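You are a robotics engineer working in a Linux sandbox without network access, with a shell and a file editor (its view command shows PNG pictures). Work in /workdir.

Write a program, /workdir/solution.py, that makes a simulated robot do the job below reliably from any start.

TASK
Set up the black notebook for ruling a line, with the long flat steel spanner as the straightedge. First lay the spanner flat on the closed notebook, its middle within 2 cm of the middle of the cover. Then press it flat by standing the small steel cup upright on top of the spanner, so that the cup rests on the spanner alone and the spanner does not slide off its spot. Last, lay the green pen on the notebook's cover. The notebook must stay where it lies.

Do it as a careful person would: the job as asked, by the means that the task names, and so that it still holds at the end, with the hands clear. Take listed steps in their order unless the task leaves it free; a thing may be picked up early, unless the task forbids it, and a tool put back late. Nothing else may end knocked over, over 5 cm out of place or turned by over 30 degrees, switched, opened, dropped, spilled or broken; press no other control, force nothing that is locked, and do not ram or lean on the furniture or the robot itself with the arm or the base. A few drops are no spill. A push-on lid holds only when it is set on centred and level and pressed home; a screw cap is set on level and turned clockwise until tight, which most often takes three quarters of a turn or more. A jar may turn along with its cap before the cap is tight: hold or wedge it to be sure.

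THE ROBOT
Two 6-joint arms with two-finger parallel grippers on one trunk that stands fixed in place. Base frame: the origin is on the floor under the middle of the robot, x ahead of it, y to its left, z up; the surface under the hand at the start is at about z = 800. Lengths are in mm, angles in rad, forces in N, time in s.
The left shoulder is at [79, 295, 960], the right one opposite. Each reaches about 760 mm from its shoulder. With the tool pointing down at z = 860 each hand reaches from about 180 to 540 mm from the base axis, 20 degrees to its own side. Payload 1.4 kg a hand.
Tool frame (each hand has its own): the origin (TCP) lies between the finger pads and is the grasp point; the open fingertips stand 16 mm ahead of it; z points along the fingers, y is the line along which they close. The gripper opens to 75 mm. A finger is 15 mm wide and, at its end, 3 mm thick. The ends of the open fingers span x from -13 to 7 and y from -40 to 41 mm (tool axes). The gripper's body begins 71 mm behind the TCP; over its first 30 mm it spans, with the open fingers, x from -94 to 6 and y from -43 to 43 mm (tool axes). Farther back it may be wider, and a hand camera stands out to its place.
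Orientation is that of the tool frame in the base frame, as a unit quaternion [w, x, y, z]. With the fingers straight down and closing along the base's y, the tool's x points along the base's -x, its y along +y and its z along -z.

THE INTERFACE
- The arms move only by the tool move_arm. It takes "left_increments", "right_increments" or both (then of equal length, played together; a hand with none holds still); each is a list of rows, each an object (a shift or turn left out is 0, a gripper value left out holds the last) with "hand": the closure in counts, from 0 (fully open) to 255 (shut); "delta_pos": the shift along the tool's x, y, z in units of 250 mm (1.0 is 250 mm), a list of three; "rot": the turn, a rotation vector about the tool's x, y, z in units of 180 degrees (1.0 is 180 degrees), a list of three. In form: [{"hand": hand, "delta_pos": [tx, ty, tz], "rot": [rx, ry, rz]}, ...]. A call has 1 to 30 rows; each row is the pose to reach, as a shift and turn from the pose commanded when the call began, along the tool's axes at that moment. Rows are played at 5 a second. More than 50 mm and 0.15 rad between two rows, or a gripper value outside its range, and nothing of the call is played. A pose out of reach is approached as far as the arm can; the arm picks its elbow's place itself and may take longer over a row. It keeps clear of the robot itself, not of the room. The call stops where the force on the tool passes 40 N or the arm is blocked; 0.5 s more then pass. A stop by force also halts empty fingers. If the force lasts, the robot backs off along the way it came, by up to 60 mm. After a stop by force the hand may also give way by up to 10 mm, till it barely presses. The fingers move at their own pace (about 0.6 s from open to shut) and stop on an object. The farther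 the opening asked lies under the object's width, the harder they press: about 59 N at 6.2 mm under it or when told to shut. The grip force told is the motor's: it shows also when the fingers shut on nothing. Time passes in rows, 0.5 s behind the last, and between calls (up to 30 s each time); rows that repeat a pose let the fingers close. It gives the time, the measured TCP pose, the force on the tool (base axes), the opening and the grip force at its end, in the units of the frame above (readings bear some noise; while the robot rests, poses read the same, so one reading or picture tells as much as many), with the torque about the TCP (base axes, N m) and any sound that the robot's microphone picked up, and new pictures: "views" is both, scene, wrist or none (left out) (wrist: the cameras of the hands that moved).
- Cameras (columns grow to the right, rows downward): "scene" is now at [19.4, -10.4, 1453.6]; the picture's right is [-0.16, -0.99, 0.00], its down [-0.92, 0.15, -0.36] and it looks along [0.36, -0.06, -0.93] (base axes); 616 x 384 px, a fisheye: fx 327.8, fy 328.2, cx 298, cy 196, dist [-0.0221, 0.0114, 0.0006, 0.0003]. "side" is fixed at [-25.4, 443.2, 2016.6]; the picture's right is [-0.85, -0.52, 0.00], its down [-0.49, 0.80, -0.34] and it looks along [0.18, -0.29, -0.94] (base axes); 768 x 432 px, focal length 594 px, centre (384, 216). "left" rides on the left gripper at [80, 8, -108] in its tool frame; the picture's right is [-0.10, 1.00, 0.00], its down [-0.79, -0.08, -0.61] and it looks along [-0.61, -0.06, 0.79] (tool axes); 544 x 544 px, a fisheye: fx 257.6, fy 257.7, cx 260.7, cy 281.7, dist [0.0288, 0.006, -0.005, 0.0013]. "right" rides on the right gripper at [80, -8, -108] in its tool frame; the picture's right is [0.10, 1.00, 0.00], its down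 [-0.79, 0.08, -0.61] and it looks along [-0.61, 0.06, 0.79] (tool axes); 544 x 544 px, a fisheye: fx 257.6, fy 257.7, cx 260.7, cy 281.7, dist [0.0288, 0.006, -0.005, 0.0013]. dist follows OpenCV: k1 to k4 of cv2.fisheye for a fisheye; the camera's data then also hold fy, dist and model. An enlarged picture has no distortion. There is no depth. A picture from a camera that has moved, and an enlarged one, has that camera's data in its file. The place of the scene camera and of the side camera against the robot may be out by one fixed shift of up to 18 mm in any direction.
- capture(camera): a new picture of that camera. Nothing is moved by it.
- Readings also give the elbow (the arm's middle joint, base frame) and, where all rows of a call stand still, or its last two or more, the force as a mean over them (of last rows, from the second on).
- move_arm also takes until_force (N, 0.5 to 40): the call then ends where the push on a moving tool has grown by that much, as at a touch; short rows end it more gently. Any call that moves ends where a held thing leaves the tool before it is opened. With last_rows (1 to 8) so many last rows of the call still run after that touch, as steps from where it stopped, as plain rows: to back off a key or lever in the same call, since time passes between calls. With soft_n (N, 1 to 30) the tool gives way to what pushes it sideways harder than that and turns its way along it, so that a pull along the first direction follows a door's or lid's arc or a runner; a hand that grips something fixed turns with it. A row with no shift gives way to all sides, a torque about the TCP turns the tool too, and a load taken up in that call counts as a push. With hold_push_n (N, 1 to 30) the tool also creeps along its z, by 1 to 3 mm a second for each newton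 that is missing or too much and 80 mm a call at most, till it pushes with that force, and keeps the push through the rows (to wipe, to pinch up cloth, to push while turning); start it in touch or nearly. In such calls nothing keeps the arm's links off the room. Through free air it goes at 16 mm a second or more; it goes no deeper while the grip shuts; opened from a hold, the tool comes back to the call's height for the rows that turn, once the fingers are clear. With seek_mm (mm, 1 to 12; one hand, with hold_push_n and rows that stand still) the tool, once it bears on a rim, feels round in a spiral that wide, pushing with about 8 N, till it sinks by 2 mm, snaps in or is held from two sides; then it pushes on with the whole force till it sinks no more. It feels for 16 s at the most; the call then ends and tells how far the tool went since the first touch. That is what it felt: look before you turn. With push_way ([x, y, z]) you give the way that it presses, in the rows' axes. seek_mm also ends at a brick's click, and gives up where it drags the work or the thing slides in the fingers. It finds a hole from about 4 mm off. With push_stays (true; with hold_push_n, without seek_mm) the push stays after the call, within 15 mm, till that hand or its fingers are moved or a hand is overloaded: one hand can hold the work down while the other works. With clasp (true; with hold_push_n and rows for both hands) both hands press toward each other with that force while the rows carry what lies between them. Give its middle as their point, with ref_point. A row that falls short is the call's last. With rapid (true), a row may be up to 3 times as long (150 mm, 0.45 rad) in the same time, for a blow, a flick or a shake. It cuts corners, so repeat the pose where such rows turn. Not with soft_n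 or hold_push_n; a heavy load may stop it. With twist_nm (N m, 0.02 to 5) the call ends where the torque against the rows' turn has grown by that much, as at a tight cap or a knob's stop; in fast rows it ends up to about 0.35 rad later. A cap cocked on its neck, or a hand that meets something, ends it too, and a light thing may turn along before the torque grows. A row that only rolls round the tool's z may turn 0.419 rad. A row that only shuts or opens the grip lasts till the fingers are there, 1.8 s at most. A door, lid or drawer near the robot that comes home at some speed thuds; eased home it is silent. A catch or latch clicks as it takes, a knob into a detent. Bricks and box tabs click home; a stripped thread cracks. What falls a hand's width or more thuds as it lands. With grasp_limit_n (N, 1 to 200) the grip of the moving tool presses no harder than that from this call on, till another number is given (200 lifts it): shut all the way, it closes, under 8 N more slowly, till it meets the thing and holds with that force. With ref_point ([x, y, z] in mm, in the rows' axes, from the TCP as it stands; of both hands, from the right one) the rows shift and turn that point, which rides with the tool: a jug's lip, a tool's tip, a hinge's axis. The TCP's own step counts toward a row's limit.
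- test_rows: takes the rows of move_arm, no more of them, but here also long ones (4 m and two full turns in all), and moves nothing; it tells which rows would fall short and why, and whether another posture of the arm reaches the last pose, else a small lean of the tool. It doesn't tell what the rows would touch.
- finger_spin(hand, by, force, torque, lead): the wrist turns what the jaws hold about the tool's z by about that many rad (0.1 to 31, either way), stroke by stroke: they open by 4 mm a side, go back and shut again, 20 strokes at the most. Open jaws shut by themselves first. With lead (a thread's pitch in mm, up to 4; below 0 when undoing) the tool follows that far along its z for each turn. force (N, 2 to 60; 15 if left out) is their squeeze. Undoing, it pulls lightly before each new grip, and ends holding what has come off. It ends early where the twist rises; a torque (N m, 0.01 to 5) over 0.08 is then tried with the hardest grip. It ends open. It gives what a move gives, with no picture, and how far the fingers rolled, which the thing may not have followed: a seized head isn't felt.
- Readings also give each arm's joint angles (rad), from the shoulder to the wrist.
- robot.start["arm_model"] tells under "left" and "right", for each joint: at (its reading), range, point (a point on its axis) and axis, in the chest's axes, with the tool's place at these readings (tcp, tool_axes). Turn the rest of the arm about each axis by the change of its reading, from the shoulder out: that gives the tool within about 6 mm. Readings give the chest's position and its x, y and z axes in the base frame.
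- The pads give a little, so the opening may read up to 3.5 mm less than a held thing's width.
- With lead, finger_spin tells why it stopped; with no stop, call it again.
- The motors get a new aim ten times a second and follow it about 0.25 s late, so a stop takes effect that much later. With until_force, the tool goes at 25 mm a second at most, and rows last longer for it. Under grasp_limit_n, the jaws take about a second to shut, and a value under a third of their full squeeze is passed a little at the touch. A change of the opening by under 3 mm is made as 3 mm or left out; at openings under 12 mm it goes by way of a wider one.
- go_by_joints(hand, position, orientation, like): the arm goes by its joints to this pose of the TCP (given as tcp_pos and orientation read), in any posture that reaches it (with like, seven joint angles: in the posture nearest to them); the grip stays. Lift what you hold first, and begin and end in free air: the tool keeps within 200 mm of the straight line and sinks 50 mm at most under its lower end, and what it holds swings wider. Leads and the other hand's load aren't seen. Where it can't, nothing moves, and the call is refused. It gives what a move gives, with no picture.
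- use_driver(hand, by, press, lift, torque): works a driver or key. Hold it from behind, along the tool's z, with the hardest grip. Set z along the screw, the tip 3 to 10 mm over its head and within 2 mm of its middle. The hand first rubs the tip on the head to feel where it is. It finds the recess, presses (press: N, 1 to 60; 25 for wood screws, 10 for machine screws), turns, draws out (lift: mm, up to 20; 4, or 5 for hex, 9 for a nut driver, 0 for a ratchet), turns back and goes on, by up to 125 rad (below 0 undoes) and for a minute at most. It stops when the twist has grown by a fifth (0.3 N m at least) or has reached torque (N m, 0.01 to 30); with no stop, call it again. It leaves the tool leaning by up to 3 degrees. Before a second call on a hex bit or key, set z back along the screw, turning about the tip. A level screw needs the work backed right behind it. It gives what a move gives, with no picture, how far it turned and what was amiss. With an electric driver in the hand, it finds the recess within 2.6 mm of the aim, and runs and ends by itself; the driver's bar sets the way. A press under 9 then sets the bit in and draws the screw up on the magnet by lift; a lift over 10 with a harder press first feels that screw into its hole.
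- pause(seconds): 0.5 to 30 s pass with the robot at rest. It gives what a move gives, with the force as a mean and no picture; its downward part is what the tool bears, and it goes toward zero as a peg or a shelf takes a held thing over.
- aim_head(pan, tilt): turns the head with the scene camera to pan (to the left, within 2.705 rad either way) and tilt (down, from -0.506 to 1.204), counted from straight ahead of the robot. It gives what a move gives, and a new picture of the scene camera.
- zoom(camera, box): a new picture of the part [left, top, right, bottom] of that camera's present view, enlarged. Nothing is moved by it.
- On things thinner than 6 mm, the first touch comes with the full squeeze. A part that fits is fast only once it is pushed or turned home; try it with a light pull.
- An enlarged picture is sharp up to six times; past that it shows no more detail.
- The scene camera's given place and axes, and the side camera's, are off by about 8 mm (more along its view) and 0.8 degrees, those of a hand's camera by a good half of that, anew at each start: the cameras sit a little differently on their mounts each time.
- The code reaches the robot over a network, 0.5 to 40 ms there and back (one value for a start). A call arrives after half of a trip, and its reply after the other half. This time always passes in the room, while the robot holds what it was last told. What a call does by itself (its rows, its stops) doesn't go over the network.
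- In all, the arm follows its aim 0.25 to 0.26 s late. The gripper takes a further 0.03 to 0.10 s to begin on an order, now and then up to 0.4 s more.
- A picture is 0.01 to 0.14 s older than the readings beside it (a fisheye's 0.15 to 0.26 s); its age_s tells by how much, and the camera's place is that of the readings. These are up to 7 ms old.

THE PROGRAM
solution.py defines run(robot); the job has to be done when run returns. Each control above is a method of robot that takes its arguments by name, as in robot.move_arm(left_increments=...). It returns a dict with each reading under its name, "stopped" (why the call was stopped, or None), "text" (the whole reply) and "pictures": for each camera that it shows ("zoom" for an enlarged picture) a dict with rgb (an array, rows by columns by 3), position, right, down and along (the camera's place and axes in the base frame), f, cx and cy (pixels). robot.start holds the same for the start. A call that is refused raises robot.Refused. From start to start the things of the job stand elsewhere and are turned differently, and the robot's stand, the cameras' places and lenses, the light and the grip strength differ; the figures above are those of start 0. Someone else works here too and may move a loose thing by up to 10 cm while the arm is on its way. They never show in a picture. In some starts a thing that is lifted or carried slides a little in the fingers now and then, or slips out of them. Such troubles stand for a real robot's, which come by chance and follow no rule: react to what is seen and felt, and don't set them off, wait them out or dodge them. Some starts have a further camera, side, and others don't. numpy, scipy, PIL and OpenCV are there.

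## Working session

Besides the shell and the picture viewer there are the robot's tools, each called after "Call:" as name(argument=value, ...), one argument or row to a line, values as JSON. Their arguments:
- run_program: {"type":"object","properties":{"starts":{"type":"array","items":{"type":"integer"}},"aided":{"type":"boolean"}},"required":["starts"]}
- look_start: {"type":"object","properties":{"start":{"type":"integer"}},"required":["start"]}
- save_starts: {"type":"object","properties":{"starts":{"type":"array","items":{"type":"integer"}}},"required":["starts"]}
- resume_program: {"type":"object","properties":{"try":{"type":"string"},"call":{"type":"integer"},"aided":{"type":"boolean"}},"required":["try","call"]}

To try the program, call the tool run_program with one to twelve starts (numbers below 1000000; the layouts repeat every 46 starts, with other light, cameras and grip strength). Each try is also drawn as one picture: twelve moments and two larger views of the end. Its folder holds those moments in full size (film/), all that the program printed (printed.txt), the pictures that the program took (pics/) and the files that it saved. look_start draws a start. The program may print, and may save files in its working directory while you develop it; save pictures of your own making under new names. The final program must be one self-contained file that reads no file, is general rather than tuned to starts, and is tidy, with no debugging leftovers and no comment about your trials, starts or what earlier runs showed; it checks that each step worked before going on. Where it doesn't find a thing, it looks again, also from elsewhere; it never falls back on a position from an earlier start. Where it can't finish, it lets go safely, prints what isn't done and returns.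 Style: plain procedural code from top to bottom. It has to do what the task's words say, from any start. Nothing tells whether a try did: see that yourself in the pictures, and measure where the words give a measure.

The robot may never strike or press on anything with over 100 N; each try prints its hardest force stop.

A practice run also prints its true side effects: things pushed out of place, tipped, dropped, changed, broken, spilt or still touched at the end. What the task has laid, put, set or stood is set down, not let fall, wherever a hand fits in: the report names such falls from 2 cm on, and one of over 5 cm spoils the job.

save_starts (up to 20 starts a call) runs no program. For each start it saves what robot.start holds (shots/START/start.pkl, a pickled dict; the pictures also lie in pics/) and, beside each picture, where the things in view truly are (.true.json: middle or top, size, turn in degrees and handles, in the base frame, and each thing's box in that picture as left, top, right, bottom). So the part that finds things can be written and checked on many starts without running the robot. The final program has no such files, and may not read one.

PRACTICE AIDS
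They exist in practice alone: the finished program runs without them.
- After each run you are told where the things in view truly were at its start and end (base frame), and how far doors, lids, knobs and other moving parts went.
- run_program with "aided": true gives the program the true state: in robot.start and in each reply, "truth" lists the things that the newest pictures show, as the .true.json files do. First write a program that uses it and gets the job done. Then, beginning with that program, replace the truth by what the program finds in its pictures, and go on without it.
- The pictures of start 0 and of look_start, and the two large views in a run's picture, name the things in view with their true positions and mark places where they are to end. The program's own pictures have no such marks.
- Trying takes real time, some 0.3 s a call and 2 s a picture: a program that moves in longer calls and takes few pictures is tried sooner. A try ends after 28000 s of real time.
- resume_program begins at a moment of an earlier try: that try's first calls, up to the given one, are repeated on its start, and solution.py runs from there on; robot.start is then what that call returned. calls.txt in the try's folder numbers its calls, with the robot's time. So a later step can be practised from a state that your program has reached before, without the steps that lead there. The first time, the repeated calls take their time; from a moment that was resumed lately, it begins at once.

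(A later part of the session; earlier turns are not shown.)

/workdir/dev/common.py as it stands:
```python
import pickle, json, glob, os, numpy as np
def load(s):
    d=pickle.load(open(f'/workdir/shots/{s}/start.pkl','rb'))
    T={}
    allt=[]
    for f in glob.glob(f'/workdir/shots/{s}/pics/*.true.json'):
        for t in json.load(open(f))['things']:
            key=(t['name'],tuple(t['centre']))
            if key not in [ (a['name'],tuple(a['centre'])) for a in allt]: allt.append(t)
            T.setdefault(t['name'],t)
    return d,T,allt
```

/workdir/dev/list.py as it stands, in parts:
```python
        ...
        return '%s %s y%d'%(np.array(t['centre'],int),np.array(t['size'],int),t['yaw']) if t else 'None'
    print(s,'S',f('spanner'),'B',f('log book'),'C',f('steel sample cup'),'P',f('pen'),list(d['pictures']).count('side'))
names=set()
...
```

```bash
cd /workdir/dev; cat > mont.py <<'E'
import sys, cv2
from common import *
cam=sys.argv[1]; ss=[int(x) for x in sys.argv[3:]]
ims=[]
for s in ss:
    d,T,a=load(s)
    im=d['pictures'][cam]['rgb'][:,:,::-1].copy()
    cv2.putText(im,str(s),(5,25),0,0.8,(0,255,255),2)
    ims.append(im)
n=3
while len(ims)%n: ims.append(ims[0]*0)
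cv2.imwrite(sys.argv[2],np.vstack([np.hstack(ims[i:i+n]) for i in range(0,len(ims),n)]))
E
python3 mont.py scene m1.png 0 1 2 3 4 5 6 7 8 9 10 11; python3 mont.py left m2.png 0 1 2 3 4 5; python3 mont.py right m3.png 0 1 2 3 4 5;  python3 mont.py side m4.png 0 1 2 3 4 5 6 7 8 9 10 11
```

```text
(no output)
```

View /workdir/dev/m1.png

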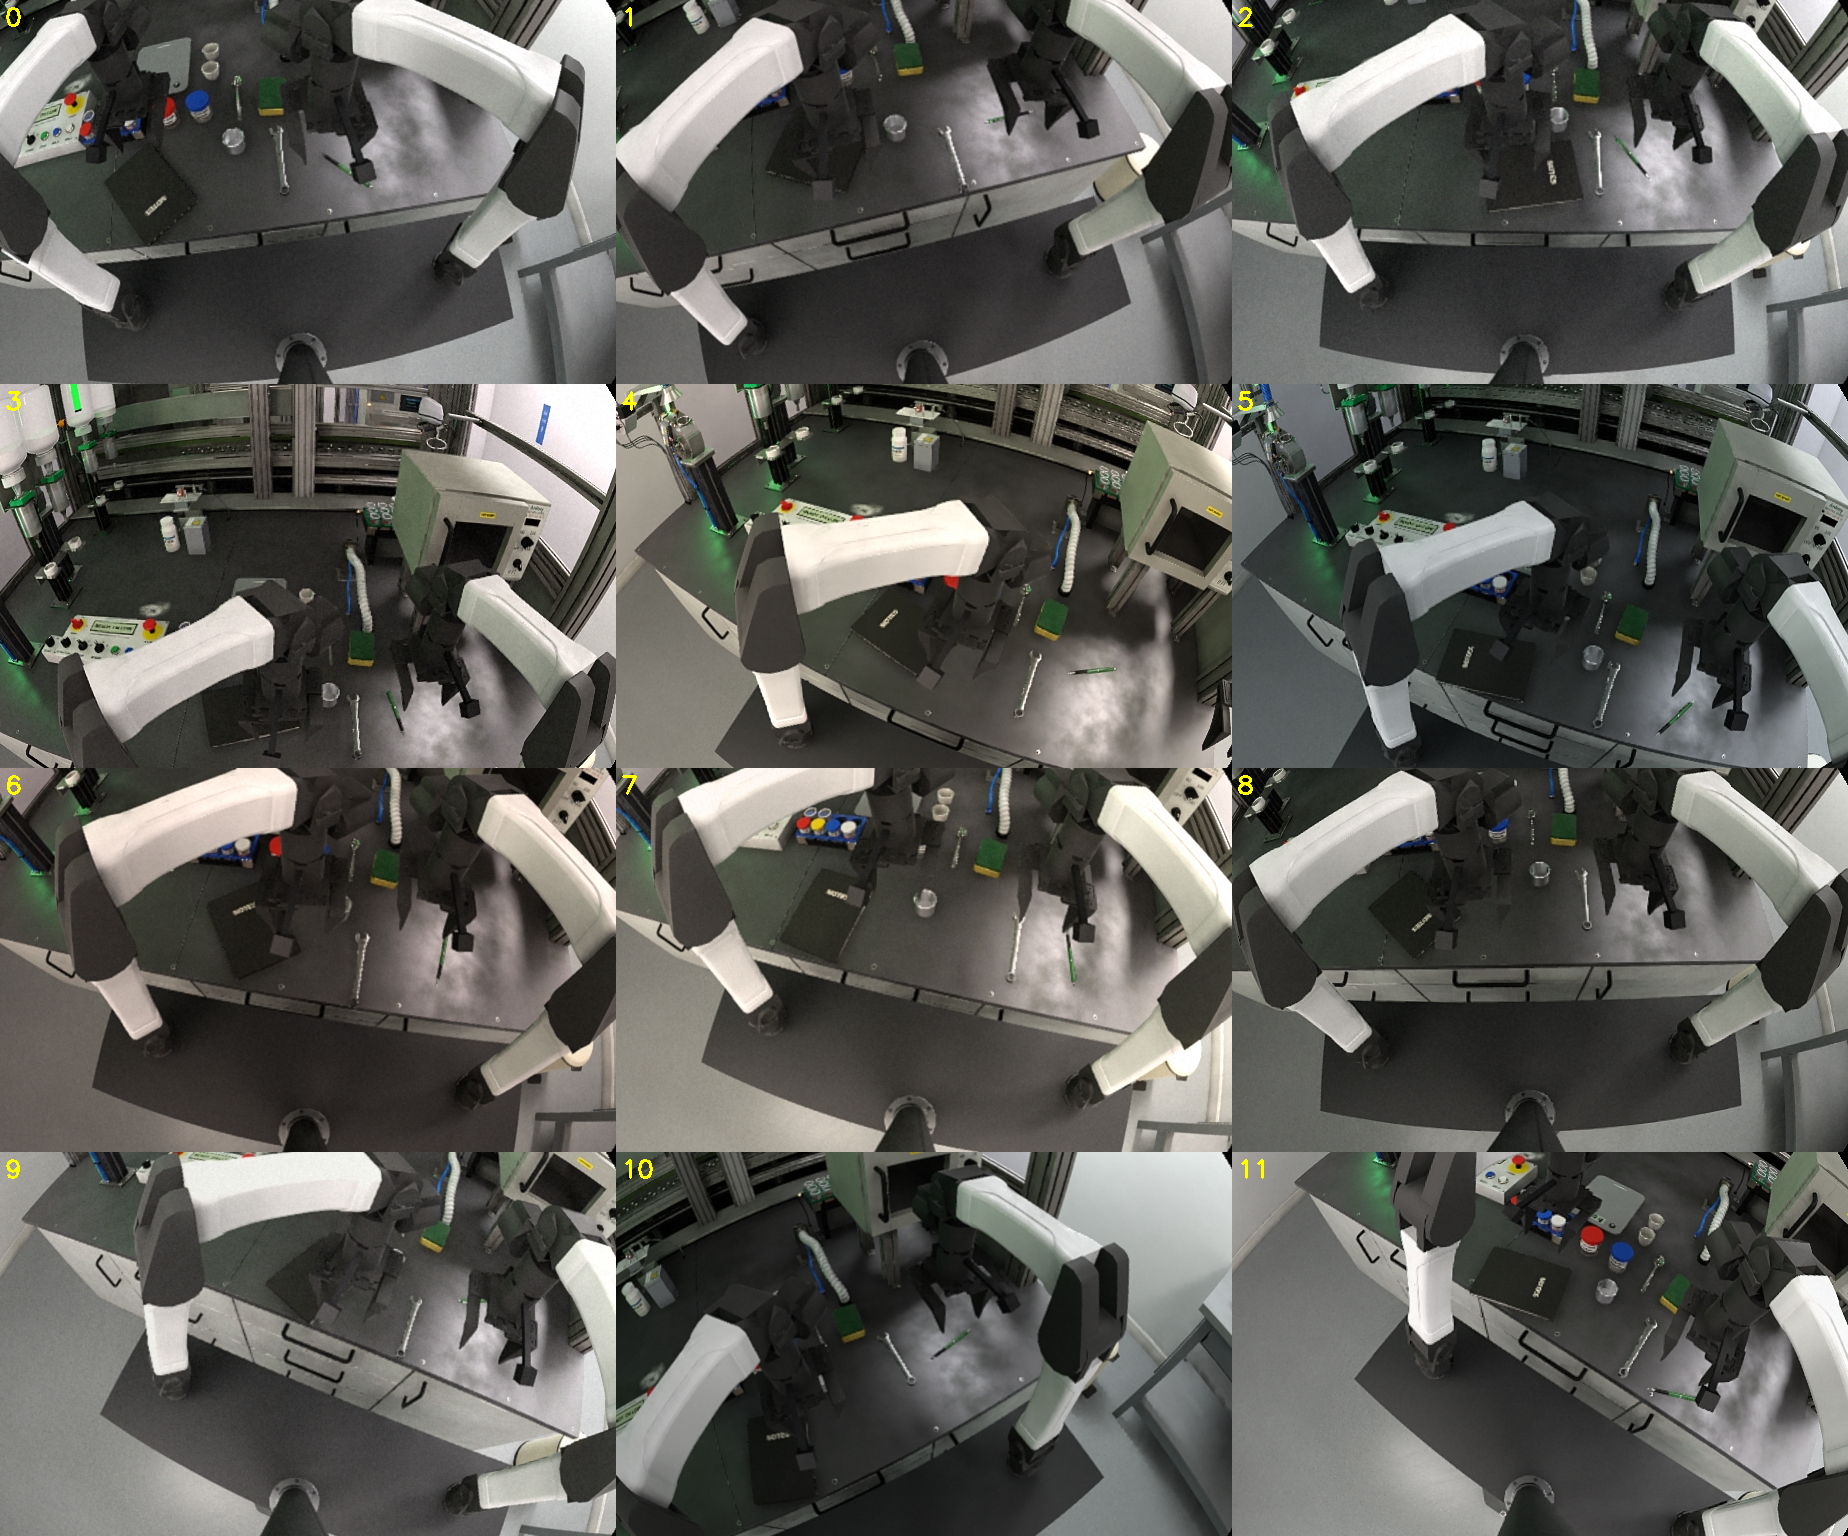

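View /workdir/dev/m2.png

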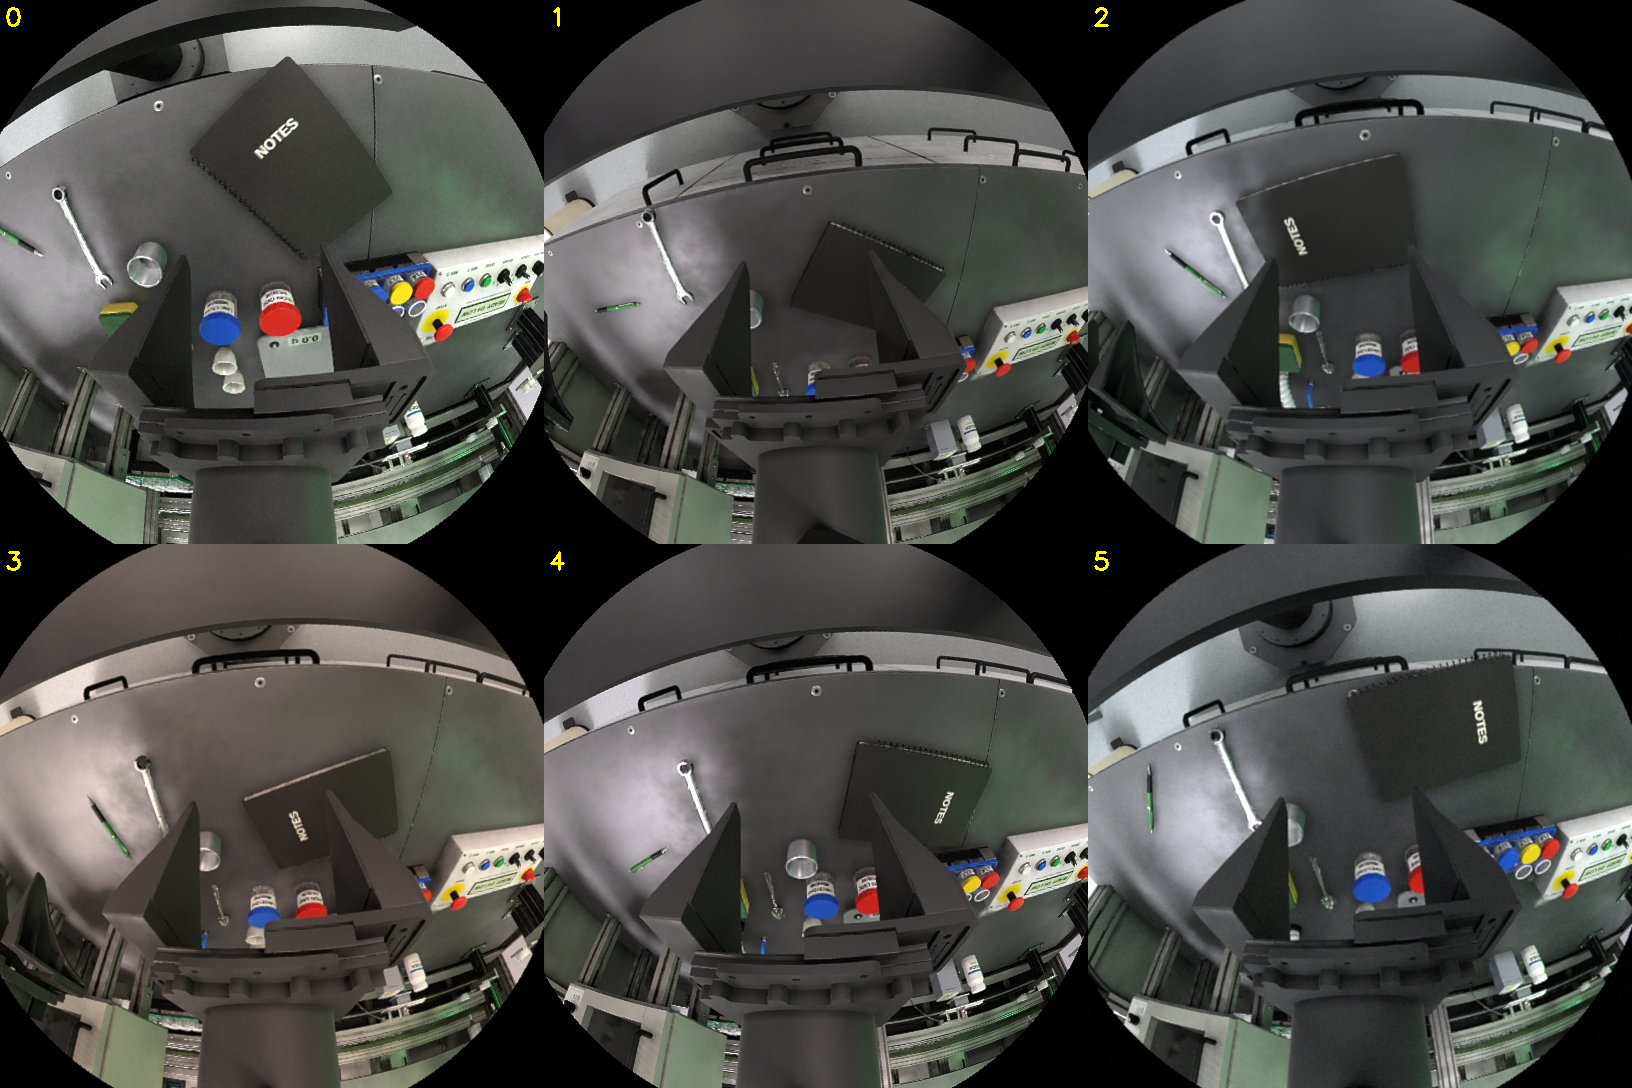

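View /workdir/dev/m3.png

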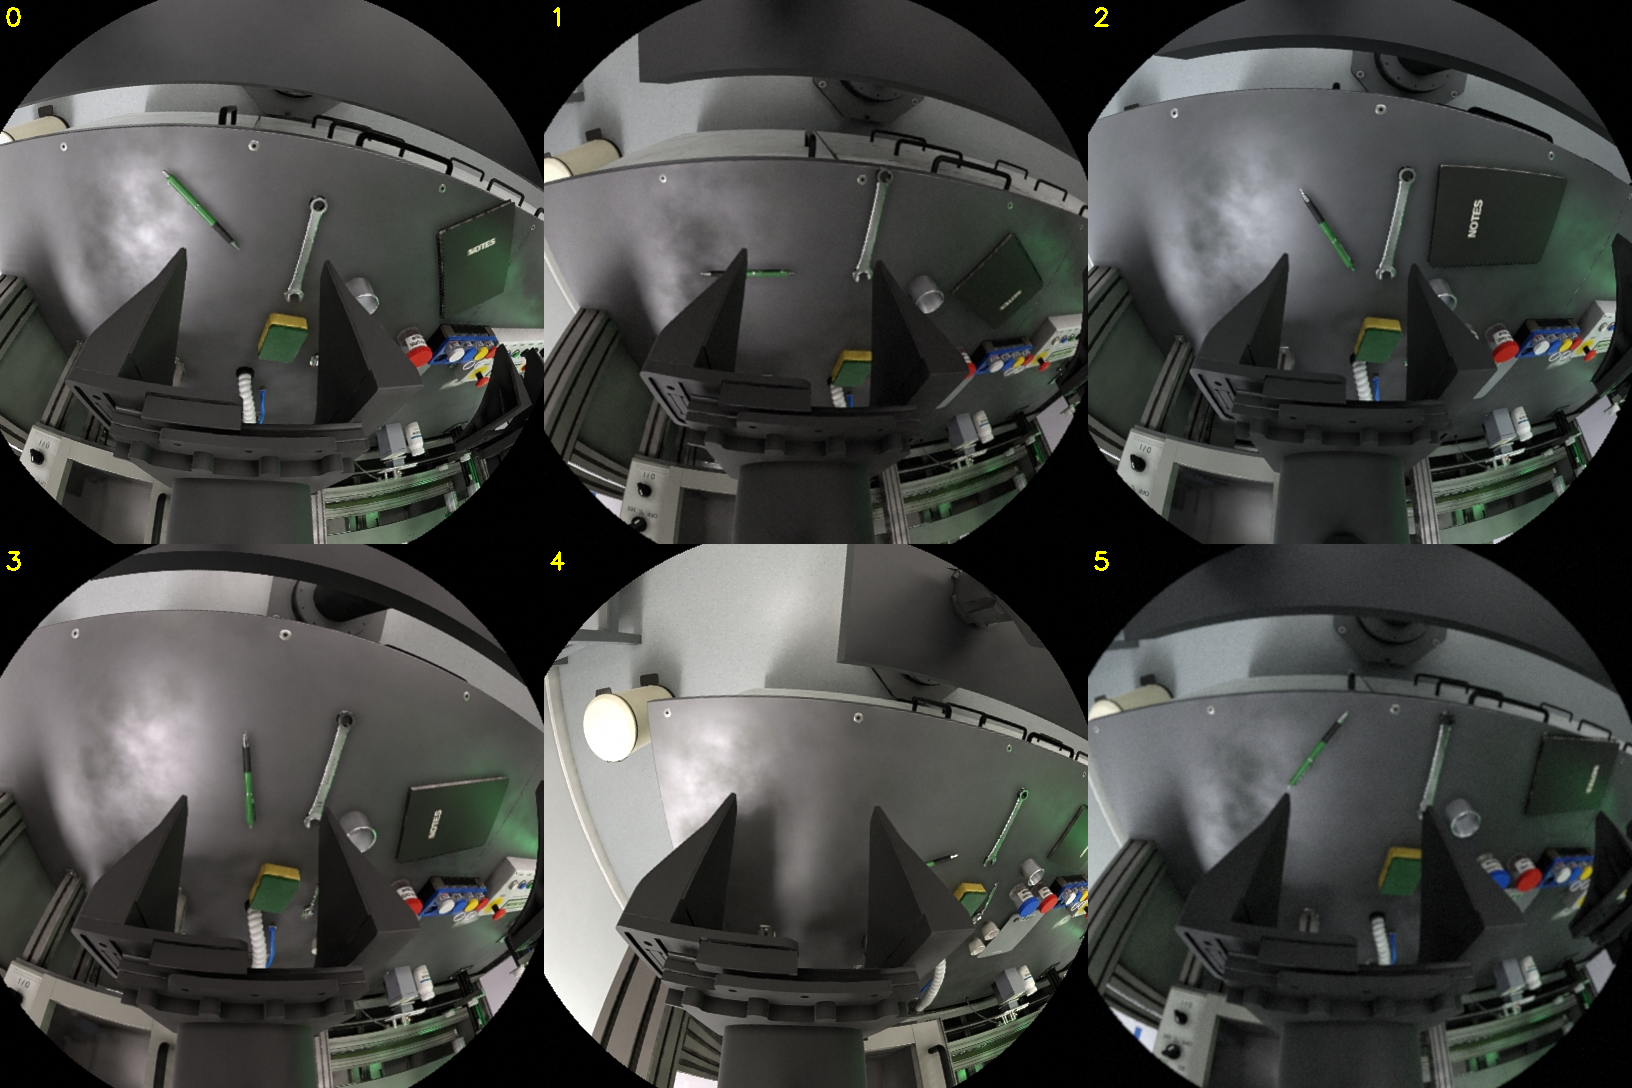

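View /workdir/dev/m4.png

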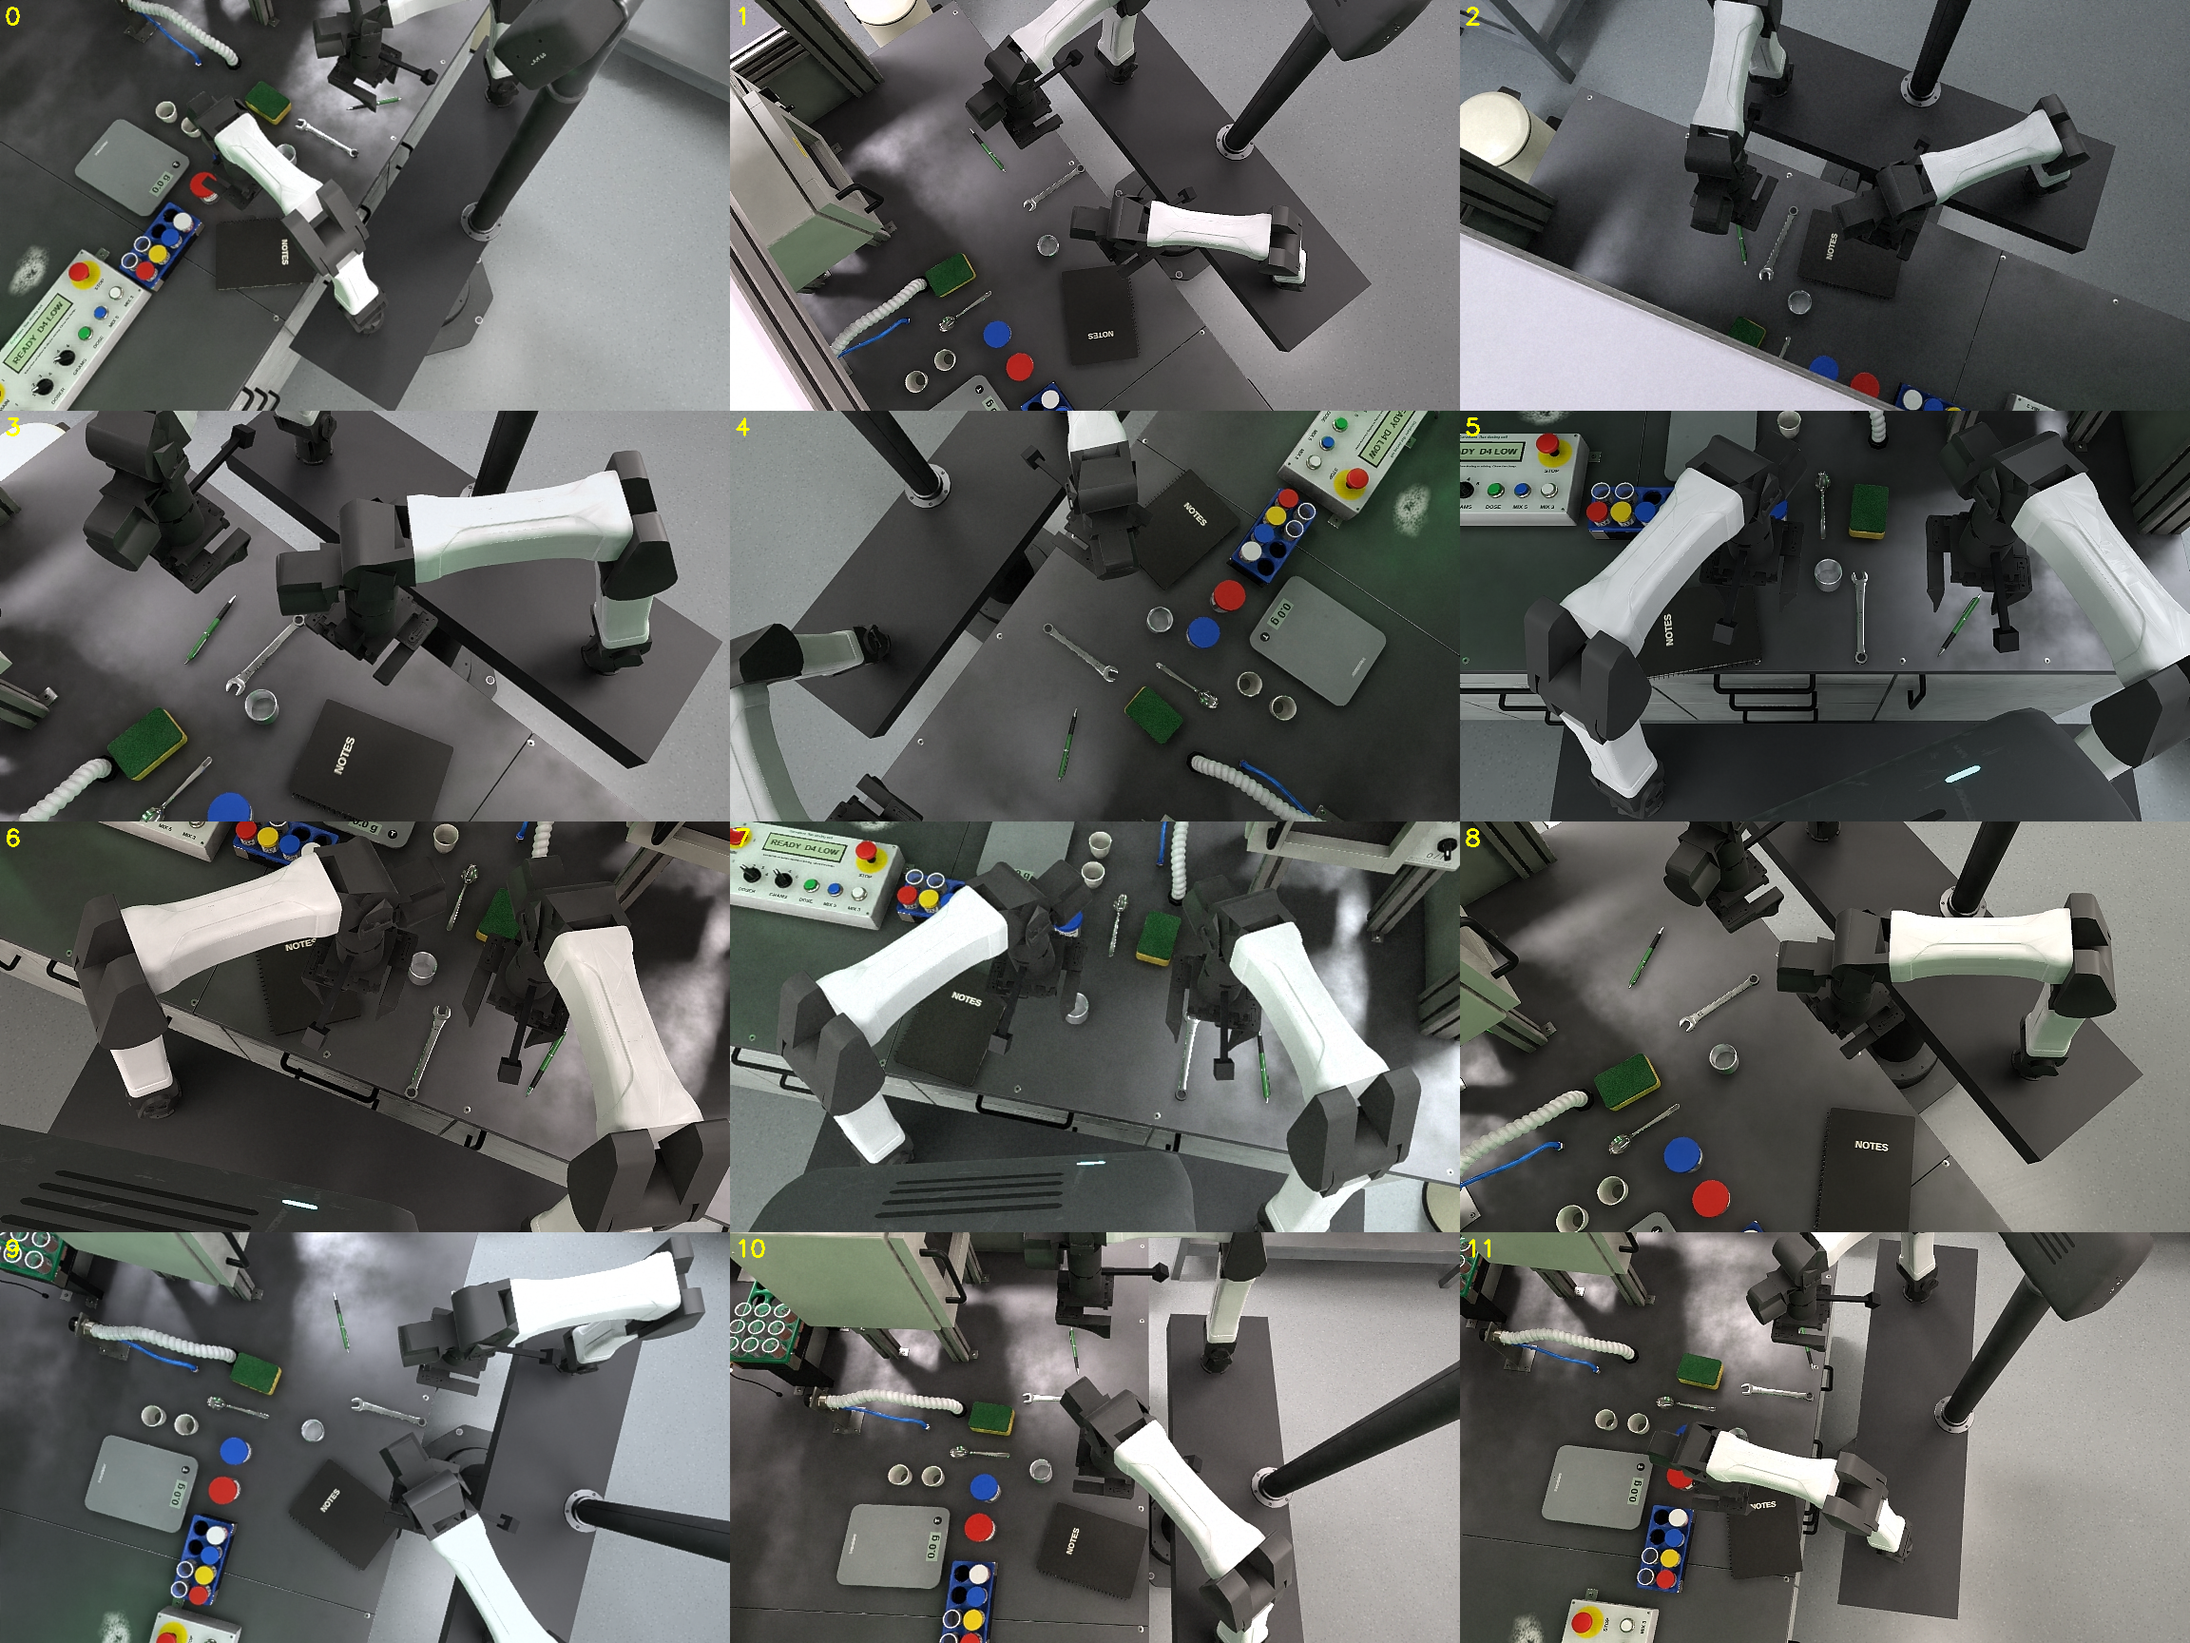

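```bash
cd /workdir; cat > dev/lib0.py <<'E'
import numpy as np, cv2, pickle, os
from scipy.spatial.transform import Rotation as Rot
def pose(r,h):
    w,x,y,z=r[h+'_orientation']
    return np.array(r[h+'_tcp_pos'],float),Rot.from_quat([x,y,z,w]).as_matrix()
def ori(yaw,pitch=0.):
    return Rot.from_euler('z',yaw).as_matrix()@Rot.from_euler('y',-pitch).as_matrix()@np.diag([-1.,1,-1])
def rows(p0,R0,p1,R1,step=30,astep=0.12,hand=None,hold=1):
    d=R0.T@(p1-p0); rv=Rot.from_matrix(R0.T@R1).as_rotvec()
    n=int(max(1,np.ceil(np.linalg.norm(d)/step),np.ceil(np.linalg.norm(rv)/astep)))
    out=[]
    for i in list(range(1,n+1))+[n]*hold:
        row={'delta_pos':list(d*i/n/250),'rot':list(rv*i/n/np.pi)}
        if hand is not None: row['hand']=hand
        out.append(row)
    return out
E
cat > solution.py <<'E'
import sys,os
sys.path.insert(0,'/workdir/dev')
from lib0 import *
def run(robot):
    print(os.getcwd(), [m for m in dir(robot) if not m.startswith('_')])
    log=[]
    r=robot.start
    cmd={h:pose(r,h) for h in ('left','right')}
    def go(h,p,R,**k):
        p=np.array(p,float)
        rs=rows(*cmd[h],p,R,hand=k.pop('hand',None))
        r=robot.move_arm(**{h+'_increments':rs},**k)
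        cmd[h]=(p,R)
        pm,Rm=pose(r,h)
        print(h,p,np.round(pm-p,1),np.round(np.degrees(Rot.from_matrix(Rm@R.T).as_rotvec()),1),r[h+'_wrist_force'],r['stopped'],r['time'],r[h+'_joint angles'])
        log.append(r)
        return r
    go('left',[250,480,1000],ori(0.3))
    r=go('right',[250,-480,1000],ori(-0.3))
    print(r['text'])
    r=robot.aim_head(pan=0,tilt=1.05);log.append(r)
    r=robot.zoom(camera='scene',box=[120,90,480,315]);log.append(r);print(r['text'],r['pictures']['zoom']['rgb'].shape)
    r=robot.zoom(camera='scene',box=[240,160,340,260]);log.append(r);print(r['text'],r['pictures']['zoom']['rgb'].shape)
    for p,yaw,pit in [([380,250,950],0,0),([380,250,900],0,0.3),([380,200,900],-0.8,0.3),([380,250,900],0.8,0.3),([380,100,900],-0.5,0.3),([412,79,880],-0.5,0.3),([362,-17,900],0,0.3),([362,-17,850],0,0.3)]:
        r=go('left',p,ori(yaw,pit),views='wrist')
    r=robot.zoom(camera='left',box=[160,130,380,350]);log.append(r);print(r['text'],r['pictures']['zoom']['rgb'].shape)
    r=go('left',[362,-17,850],ori(0,0.3),views='wrist',hand=150)
    r=go('left',[362,-17,850],ori(0,0.3),views='wrist',hand=255)
    r=go('left',[362,-17,880],ori(0,0.3),hand=0)
    r=go('left',[362,-17,880],ori(-1.2,0.3),views='wrist')
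    r=robot.zoom(camera='left',box=[130,130,410,410]);log.append(r)
    print(robot.test_rows(left_increments=rows(*cmd['left'],np.array([600,-100,830]),ori(-0.5,0.3))))
    pickle.dump(log,open('log.pkl','wb'))
E
```

```text
(no output)
```

Call:
run_program(
  starts=[0],
  aided=true,
)

```text
start 0: the program ran to its end; ended at 30 s after 20 calls; force stops 0; side effects: none; picture: runs/004_start0/film.png
truly, at the start (base frame, mm): spanner middle [362.0, -17.0, 804.0], turned 0.0 degrees; log book middle [331.0, 289.0, 806.0], turned 126.0 degrees; steel sample cup middle [412.0, 79.0, 820.0], turned -29.0 degrees; pen middle [315.0, -155.0, 805.0], turned 44.0 degrees; jar lid middle [515.0, 240.0, 859.0], turned -90.0 degrees; jar lid middle [515.0, 155.0, 859.0], turned -90.0 degrees; vial cap middle [501.0, 332.0, 865.0], turned -90.0 degrees; iron ore jar middle [515.0, 240.0, 831.0], turned -90.0 degrees; rejected sample vial middle [501.0, 332.0, 835.0], turned -90.0 degrees; limestone jar middle [515.0, 155.0, 831.0], turned -90.0 degrees; vial cap middle [501.0, 374.0, 865.0], turned -90.0 degrees; dosed sample vial middle [501.0, 374.0, 835.0], turned -90.0 degrees; vial cap middle [501.0, 416.0, 865.0], turned -90.0 degrees; sample vial middle [501.0, 416.0, 835.0], turned -90.0 degrees; small vial rack middle [522.0, 395.0, 821.0], turned -90.0 degrees; vial cap middle [501.0, 458.0, 865.0], turned -90.0 degrees
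truly, at the end (base frame, mm): spanner middle [362.0, -17.0, 804.0], turned 0.0 degrees; log book middle [331.0, 289.0, 806.0], turned 126.0 degrees; steel sample cup middle [412.0, 79.0, 820.0], turned -29.0 degrees; pen middle [315.0, -155.0, 805.0], turned 44.0 degrees; sponge middle [530.0, -20.0, 816.0]; limestone jar middle [515.0, 155.0, 831.0], turned -90.0 degrees; sample spoon middle [550.0, 65.0, 807.0], turned 0.0 degrees; cup drawer middle [387.0, 144.0, 662.0], slid to 0.0 (shut 0.0, open 400.0); jar lid middle [515.0, 240.0, 859.0], turned -90.0 degrees; iron ore jar middle [515.0, 240.0, 831.0], turned -90.0 degrees; porcelain crucible middle [640.0, 130.0, 820.0], turned -90.0 degrees; bench scale tare button middle [619.0, 225.0, 819.0], slid to -0.0 (shut 0.0, open 2.0); vial cap middle [501.0, 332.0, 865.0], turned -90.0 degrees; rejected sample vial middle [501.0, 332.0, 835.0], turned -90.0 degrees; porcelain crucible middle [715.0, 130.0, 820.0], turned -90.0 degrees; oven switch middle [641.0, -442.0, 1083.0], turned to 0.0 degrees (shut 0.0, open 60.0)
truly, parts that move: rear mixer button slides from 0 (shut) to 4 (open) mm: -0 at the start, -0 to -0 on the way, -0 at the end; front mixer button slides from 0 (shut) to 4 (open) mm: -0 at the start, -0 to -0 on the way, -0 at the end; cup drawer slides from 0 (shut) to 400 (open) mm: 0 at the start, 0 to 0 on the way, 0 at the end; bench scale tare button slides from 0 (shut) to 2 (open) mm: -0 at the start, -0 to -0 on the way, -0 at the end; oven switch turns from 0 (shut) to 60 (open) degrees: 0 at the start, 0 to 0 on the way, 0 at the end
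s the last pose from here)", 'truth': [{'name': 'spanner', 'centre': [362.0, -17.0, 804.0], 'size': [174.0, 30.0, 9.0], 'yaw': 0.0, 'tilt': 1, 'foot_top_z': [798.0, 809.0], 'handles': [[363.0, -18.0, 804.0]]}, {'name': 'log book', 'centre': [331.0, 289.0, 806.0], 'size': [155.0, 210.0, 13.0], 'yaw': 126.0, 'tilt': 0, 'foot_top_z': [800.0, 813.0]}, {'name': 'steel sample cup', 'centre': [412.0, 79.0, 820.0], 'size': [48.0, 47.0, 40.0], 'yaw': -29.0, 'tilt': 0, 'foot_top_z': [800.0, 840.0]}, {'name': 'pen', 'centre': [315.0, -155.0, 805.0], 'size': [142.0, 12.0, 10.0], 'yaw': 44.0, 'tilt': 0, 'foot_top_z': [800.0, 810.0]}, {'name': 'sponge', 'centre': [530.0, -20.0, 816.0], 'corners': [[578.0, 5.0, 803.0], [489.0, 14.0, 803.0], [482.0, -45.0, 803.0], [571.0, -54.0, 829.0]], 'top_z': 832.0}, {'name': 'jar lid', 'centre': [515.0, 155.0, 859.0], 'size': [56.0, 56.0, 13.0], 'yaw': -90.0, 'tilt': 0, 'foot_top_z': [852.0, 865.0]}, {'name': 'limestone jar', 'centre': [515.0, 155.0, 831.0], 'size': [50.0, 48.0, 62.0], 'yaw': -90.0, 'tilt': 0, 'foot_top_z': [800.0, 862.0]}, {'name': 'sample spoon', 'centre': [550.0, 65.0, 807.0], 'size': [140.0, 29.0, 14.0], 'yaw': 0.0, 'tilt': 0, 'foot_top_z': [800.0, 814.0], 'handles': [[531.0, 65.0, 807.0]]}, {'name': 'cup drawer', 'centre': [387.0, 144.0, 662.0], 'handles': [[197.0, 144.0, 696.0]], 'moves': 'slides', 'axis': [-1.0, 0.0, 0.0], 'now': 0.0, 'shut_open': [0.0, 400.0]}, {'name': 'jar lid', 'centre': [515.0, 240.0, 859.0], 'size': [56.0, 56.0, 13.0], 'yaw': -90.0, 'tilt': 0, 'foot_top_z': [852.0, 865.0]}, {'name': 'iron ore jar', 'centre': [515.0, 240.0, 831.0], 'size': [50.0, 48.0, 62.0], 'yaw': -90.0, 'tilt': 0, 'foot_top_z': [800.0, 862.0]}, {'name': 'porcelain crucible', 'centre': [640.0, 130.0, 820.0], 'size': [45.0, 43.0, 41.0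], 'yaw': -90.0, 'tilt': 0, 'foot_top_z': [800.0, 841.0]}, {'name': 'bench scale tare button', 'centre': [619.0, 225.0, 819.0], 'handles': [[619.0, 225.0, 821.0]], 'moves': 'slides', 'axis': [0.0, 0.0, -1.0], 'now': -0.0, 'shut_open': [0.0, 2.0]}, {'name': 'vial cap', 'centre': [501.0, 332.0, 865.0], 'size': [37.0, 36.0, 8.0], 'yaw': -90.0, 'tilt': 0, 'foot_top_z': [861.0, 869.0]}, {'name': 'rejected sample vial', 'centre': [501.0, 332.0, 835.0], 'size': [32.0, 31.0, 62.0], 'yaw': -90.0, 'tilt': 0, 'foot_top_z': [804.0, 866.0]}, {'name': 'porcelain crucible', 'centre': [715.0, 130.0, 820.0], 'size': [45.0, 43.0, 41.0], 'yaw': -90.0, 'tilt': 0, 'foot_top_z': [800.0, 841.0]}], 'pictures': {}}
```

```bash
cd /workdir; ls runs/004_start0 runs/004_start0/*/; cut -c1-700 runs/004_start0/printed.txt; cat runs/004_start0/calls.txt | cut -c1-200 | head -30
```

```text
runs/004_start0:
calls.txt
film
film.png
log.pkl
pics
printed.txt
solution.py

runs/004_start0/film/:
00_0s.png
01_6s.png
02_6s.png
03_7s.png
04_7s.png
05_13s.png
06_13s.png
07_20s.png
08_20s.png
09_25s.png
10_25s.png
11_30s.png

runs/004_start0/pics/:
000_left.json
000_left.png
000_right.json
000_right.png
000_scene.json
000_scene.png
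000_side.json
000_side.png
004_scene.json
004_scene.png
005_zoom.json
005_zoom.png
006_zoom.json
006_zoom.png
007_left.json
007_left.png
008_left.json
008_left.png
009_left.json
009_left.png
011_left.json
011_left.png
012_left.json
012_left.png
014_left.json
014_left.png
015_left.json
015_left.png
016_left.json
016_left.png
017_zoom.json
017_zoom.png
018_left.json
018_left.png
020_left.json
020_left.png
022_left.json
022_left.png
023_zoom.json
023_zoom.png
/workdir/runs/004_start0 ['Refused', 'start']
left [ 250.  480. 1000.] [-2.1  0.2 -0.7] [ 0.1  0.1 -0.2] [-1.6, -1.1, -2.5] None 2.8 [-0.696, 0.11, 0.0, 1.634, 1.4, 1.574, -0.4]
right [ 250. -480. 1000.] [-1.4  2.7 -0.7] [-0.2 -0.1  0.1] [-2.0, 2.7, -2.4] None 6.1 [-0.688, 0.101, 0.0, 1.641, 1.396, 1.574, -0.389]
time: 6.1
left_tcp_pos: [248.1, 480.2, 999.3]
left_orientation: [-0.001, -0.149, 0.989, 0.002]
left_wrist_force: [-1.5, -1.3, -1.4]
left_wrist_torque: [0.0, 0.03, -0.02]
left_gripper_width: 75.0
left_finger_force: 0.1
left_joint angles: [-0.696, 0.11, 0.0, 1.634, 1.4, 1.574, -0.398]
left_elbow: [98.3, 331.1, 1222.1]
right_tcp_pos: [248.6, -477.3, 999.3]
right_orientation: [0.001, 0.149, 0.989, -0.002]
right_wrist_force: [-2.0, 2.7, -2.4]
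right_wrist_torque: [-0.02, 0.01, -0.03]
right_gripper_width: 75.0
right_finger_force: 0.0
right_joint angles: [-0.688, 0.101, 0.0, 1.641, 1.396, 1.574, -0.389]
right_elbow: [96.1, -330.1, 1222.9]
right joints allow a turn about the tool's z of: [2.618, -1.745]
chest position: [0.1, 0.0, 959.9]
chest axes: [[1.0, 0.0, 0.0], [0.0, 1.0, 0.0], [0.0, 0.0, 1.0]]
head pan, tilt: [-0.157, 1.201]
1.44 times; it has an f, cx and cy of its own (616, 616, 3)
6.03 times; it has an f, cx and cy of its own (616, 616, 3)
left [380. 250. 950.] [-2.5 -0.3  0.7] [-0.2 -0.1 -0.1] [-4.8, 1.1, -2.3] None 9.9 [0.136, 0.358, 0.0, 1.517, 1.265, 1.567, 0.136]
left [380. 250. 900.] [1.9 0.9 0.9] [-0.2  0.5 -0. ] [3.1, -0.1, 0.2] None 11.2 [0.152, 0.148, 0.0, 1.976, 0.73, 1.611, 0.147]
left [380. 200. 900.] [-0.3  2.2  0.6] [-0.1 -0.2  0.5] [-4.4, 1.1, -1.4] None 13.4 [0.288, 0.178, 0.0, 1.939, 0.754, 1.428, -0.485]
left [380. 250. 900.] [-1.3 -1.2  0.3] [-0.1 -0.3 -0.2] [-2.9, -0.4, -0.9] None 16.9 [0.178, 0.168, 0.0, 1.944, 0.852, 1.817, 0.953]
left [380. 100. 900.] [-0.7  2.5  0.6] [ 0.2 -0.2  0.5] [-3.7, 2.2, -1.3] None 19.9 [0.557, 0.321, 0.0, 1.759, 0.759, 1.595, 0.061]
left [412.  79. 880.] [-2.6  3.4  1. ] [0.3 0.  0.4] [-3.4, 2.4, -1.1] None 21.1 [0.56, 0.478, 0.0, 1.616, 0.75, 1.595, 0.061]
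left [362. -17. 900.] [0.1 0.1 2.5] [-0.4 -0.3 -0.2] [-2.2, 2.6, 0.2] None 22.8 [0.82, 0.583, 0.0, 1.363, 0.977, 1.785, 0.796]
left [362. -17. 850.] [ 1.2 -1.5  7. ] [-0.7 -0.4  0. ] [1.1, -0.1, 1.0] None 24.0 [0.82, 0.625, 0.0, 1.48, 0.815, 1.785, 0.798]
2.06 times; it has an f, cx and cy of its own (544, 544, 3)
left [362. -17. 850.] [ 0.8 -0.2  5.8] [-0.6 -0.3  0. ] [0.0, -0.1, 1.2] None 25.4 [0.819, 0.627, 0.0, 1.484, 0.813, 1.785, 0.798]
left [362. -17. 850.] [ 0.9 -0.2  5.2] [-0.6 -0.2  0. ] [-1.8, 1.5, 1.0] None 26.5 [0.819, 0.627, 0.0, 1.484, 0.813, 1.785, 0.798]
left [362. -17. 880.] [-1.8  2.8 -7.2] [ 0.8  0.8 -0.1] [4.4, -4.4, -1.4] None 27.4 [0.82, 0.621, 0.0, 1.419, 0.913, 1.787, 0.796]
left [362. -17. 880.] [-2.2  0.3 -3.1] [0.4 0.1 0.3] [-2.1, 2.2, -1.3] None 30.2 [0.808, 0.585, 0.0, 1.468, 0.819, 1.461, -0.372]
{'stopped': None, 'text': "left hand would fall short: row 5, 6, 7, 8, 9, 10 (row 5: the arm can't take that pose from this posture; short by 20.0 mm and 0.052 rad; no clear posture reaches the last pose from here)", 'left hand would fall short': "row 5, 6, 7, 8, 9, 10 (row 5: the arm can't take that pose from this posture; short by 20.0 mm and 0.052 rad; no clear posture reaches the last pose from here)", 'truth': [{'name': 'spanner', 'centre': [362.0, -17.0, 804.0], 'size': [174.0, 30.0, 9.0], 'yaw': 0.0, 'tilt': 1, 'foot_top_z': [798.0, 809.0], 'handles': [[363.0, -18.0, 804.0]]}, {'name': 'log book', 'centre': [331.0, 289.0, 806.0], 'size': [155.0, 210.0, 13.0], 'yaw': 126.0, 'tilt': 0, 
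1 2.8 s move_arm
2 6.1 s move_arm
3 7.3 s aim_head
4 7.3 s zoom
5 7.3 s zoom
6 9.9 s move_arm
7 11.2 s move_arm
8 13.4 s move_arm
9 16.9 s move_arm
10 19.9 s move_arm
11 21.1 s move_arm
12 22.8 s move_arm
13 24.0 s move_arm
14 24.0 s zoom
15 25.4 s move_arm
16 26.5 s move_arm
17 27.4 s move_arm
18 30.2 s move_arm
19 30.2 s zoom
20 30.3 s test_rows
```

```bash
cd /workdir; cat > dev/grid.py <<'E'
import sys,cv2,numpy as np,os
def grid(ims,n,size=None):
    if size: ims=[cv2.resize(i,None,fx=size/max(i.shape[:2]),fy=size/max(i.shape[:2]),interpolation=cv2.INTER_AREA) for i in ims]
    H=max(i.shape[0] for i in ims);W=max(i.shape[1] for i in ims)
    ims=[cv2.copyMakeBorder(i if i.ndim==3 else cv2.cvtColor(i,cv2.COLOR_GRAY2BGR),0,H-i.shape[0],0,W-i.shape[1],0) for i in ims]
    while len(ims)%n: ims.append(ims[0]*0)
    return np.vstack([np.hstack(ims[i:i+n]) for i in range(0,len(ims),n)])
if __name__=='__main__':
    ims=[]
    for f in sys.argv[4:]:
        im=cv2.imread(f); cv2.putText(im,os.path.basename(f)[:-4],(5,20),0,0.6,(0,255,255),2); ims.append(im)
    cv2.imwrite(sys.argv[1],grid(ims,int(sys.argv[2]),int(sys.argv[3])))
E
P=runs/004_start0/pics; python3 dev/grid.py dev/g.png 3 616 $P/004_scene.png $P/005_zoom.png $P/006_zoom.png $P/008_left.png $P/014_left.png $P/016_left.png; python3 dev/grid.py dev/g2.png 3 544 $P/017_zoom.png $P/018_left.png $P/020_left.png $P/022_left.png $P/023_zoom.png $P/012_left.png; cat $P/005_zoom.json; cat $P/017_zoom.json
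```

```text
{"position": [34.7, -0.1, 1464.7], "right": [-0.001, -1.0, 0.0], "down": [-0.8671, 0.0009, -0.4981], "along": [0.4981, -0.0005, -0.8671], "f": 472.7, "cx": 303.5, "cy": 295.6, "age_s": 0.201}{"position": [252.8, -9.8, 934.7], "right": [0.0935, 0.9955, 0.0158], "down": [0.5642, -0.0661, 0.823], "along": [0.8203, -0.068, -0.5678], "f": 531.5, "cx": 245.7, "cy": 384.1, "age_s": 0.218}
```

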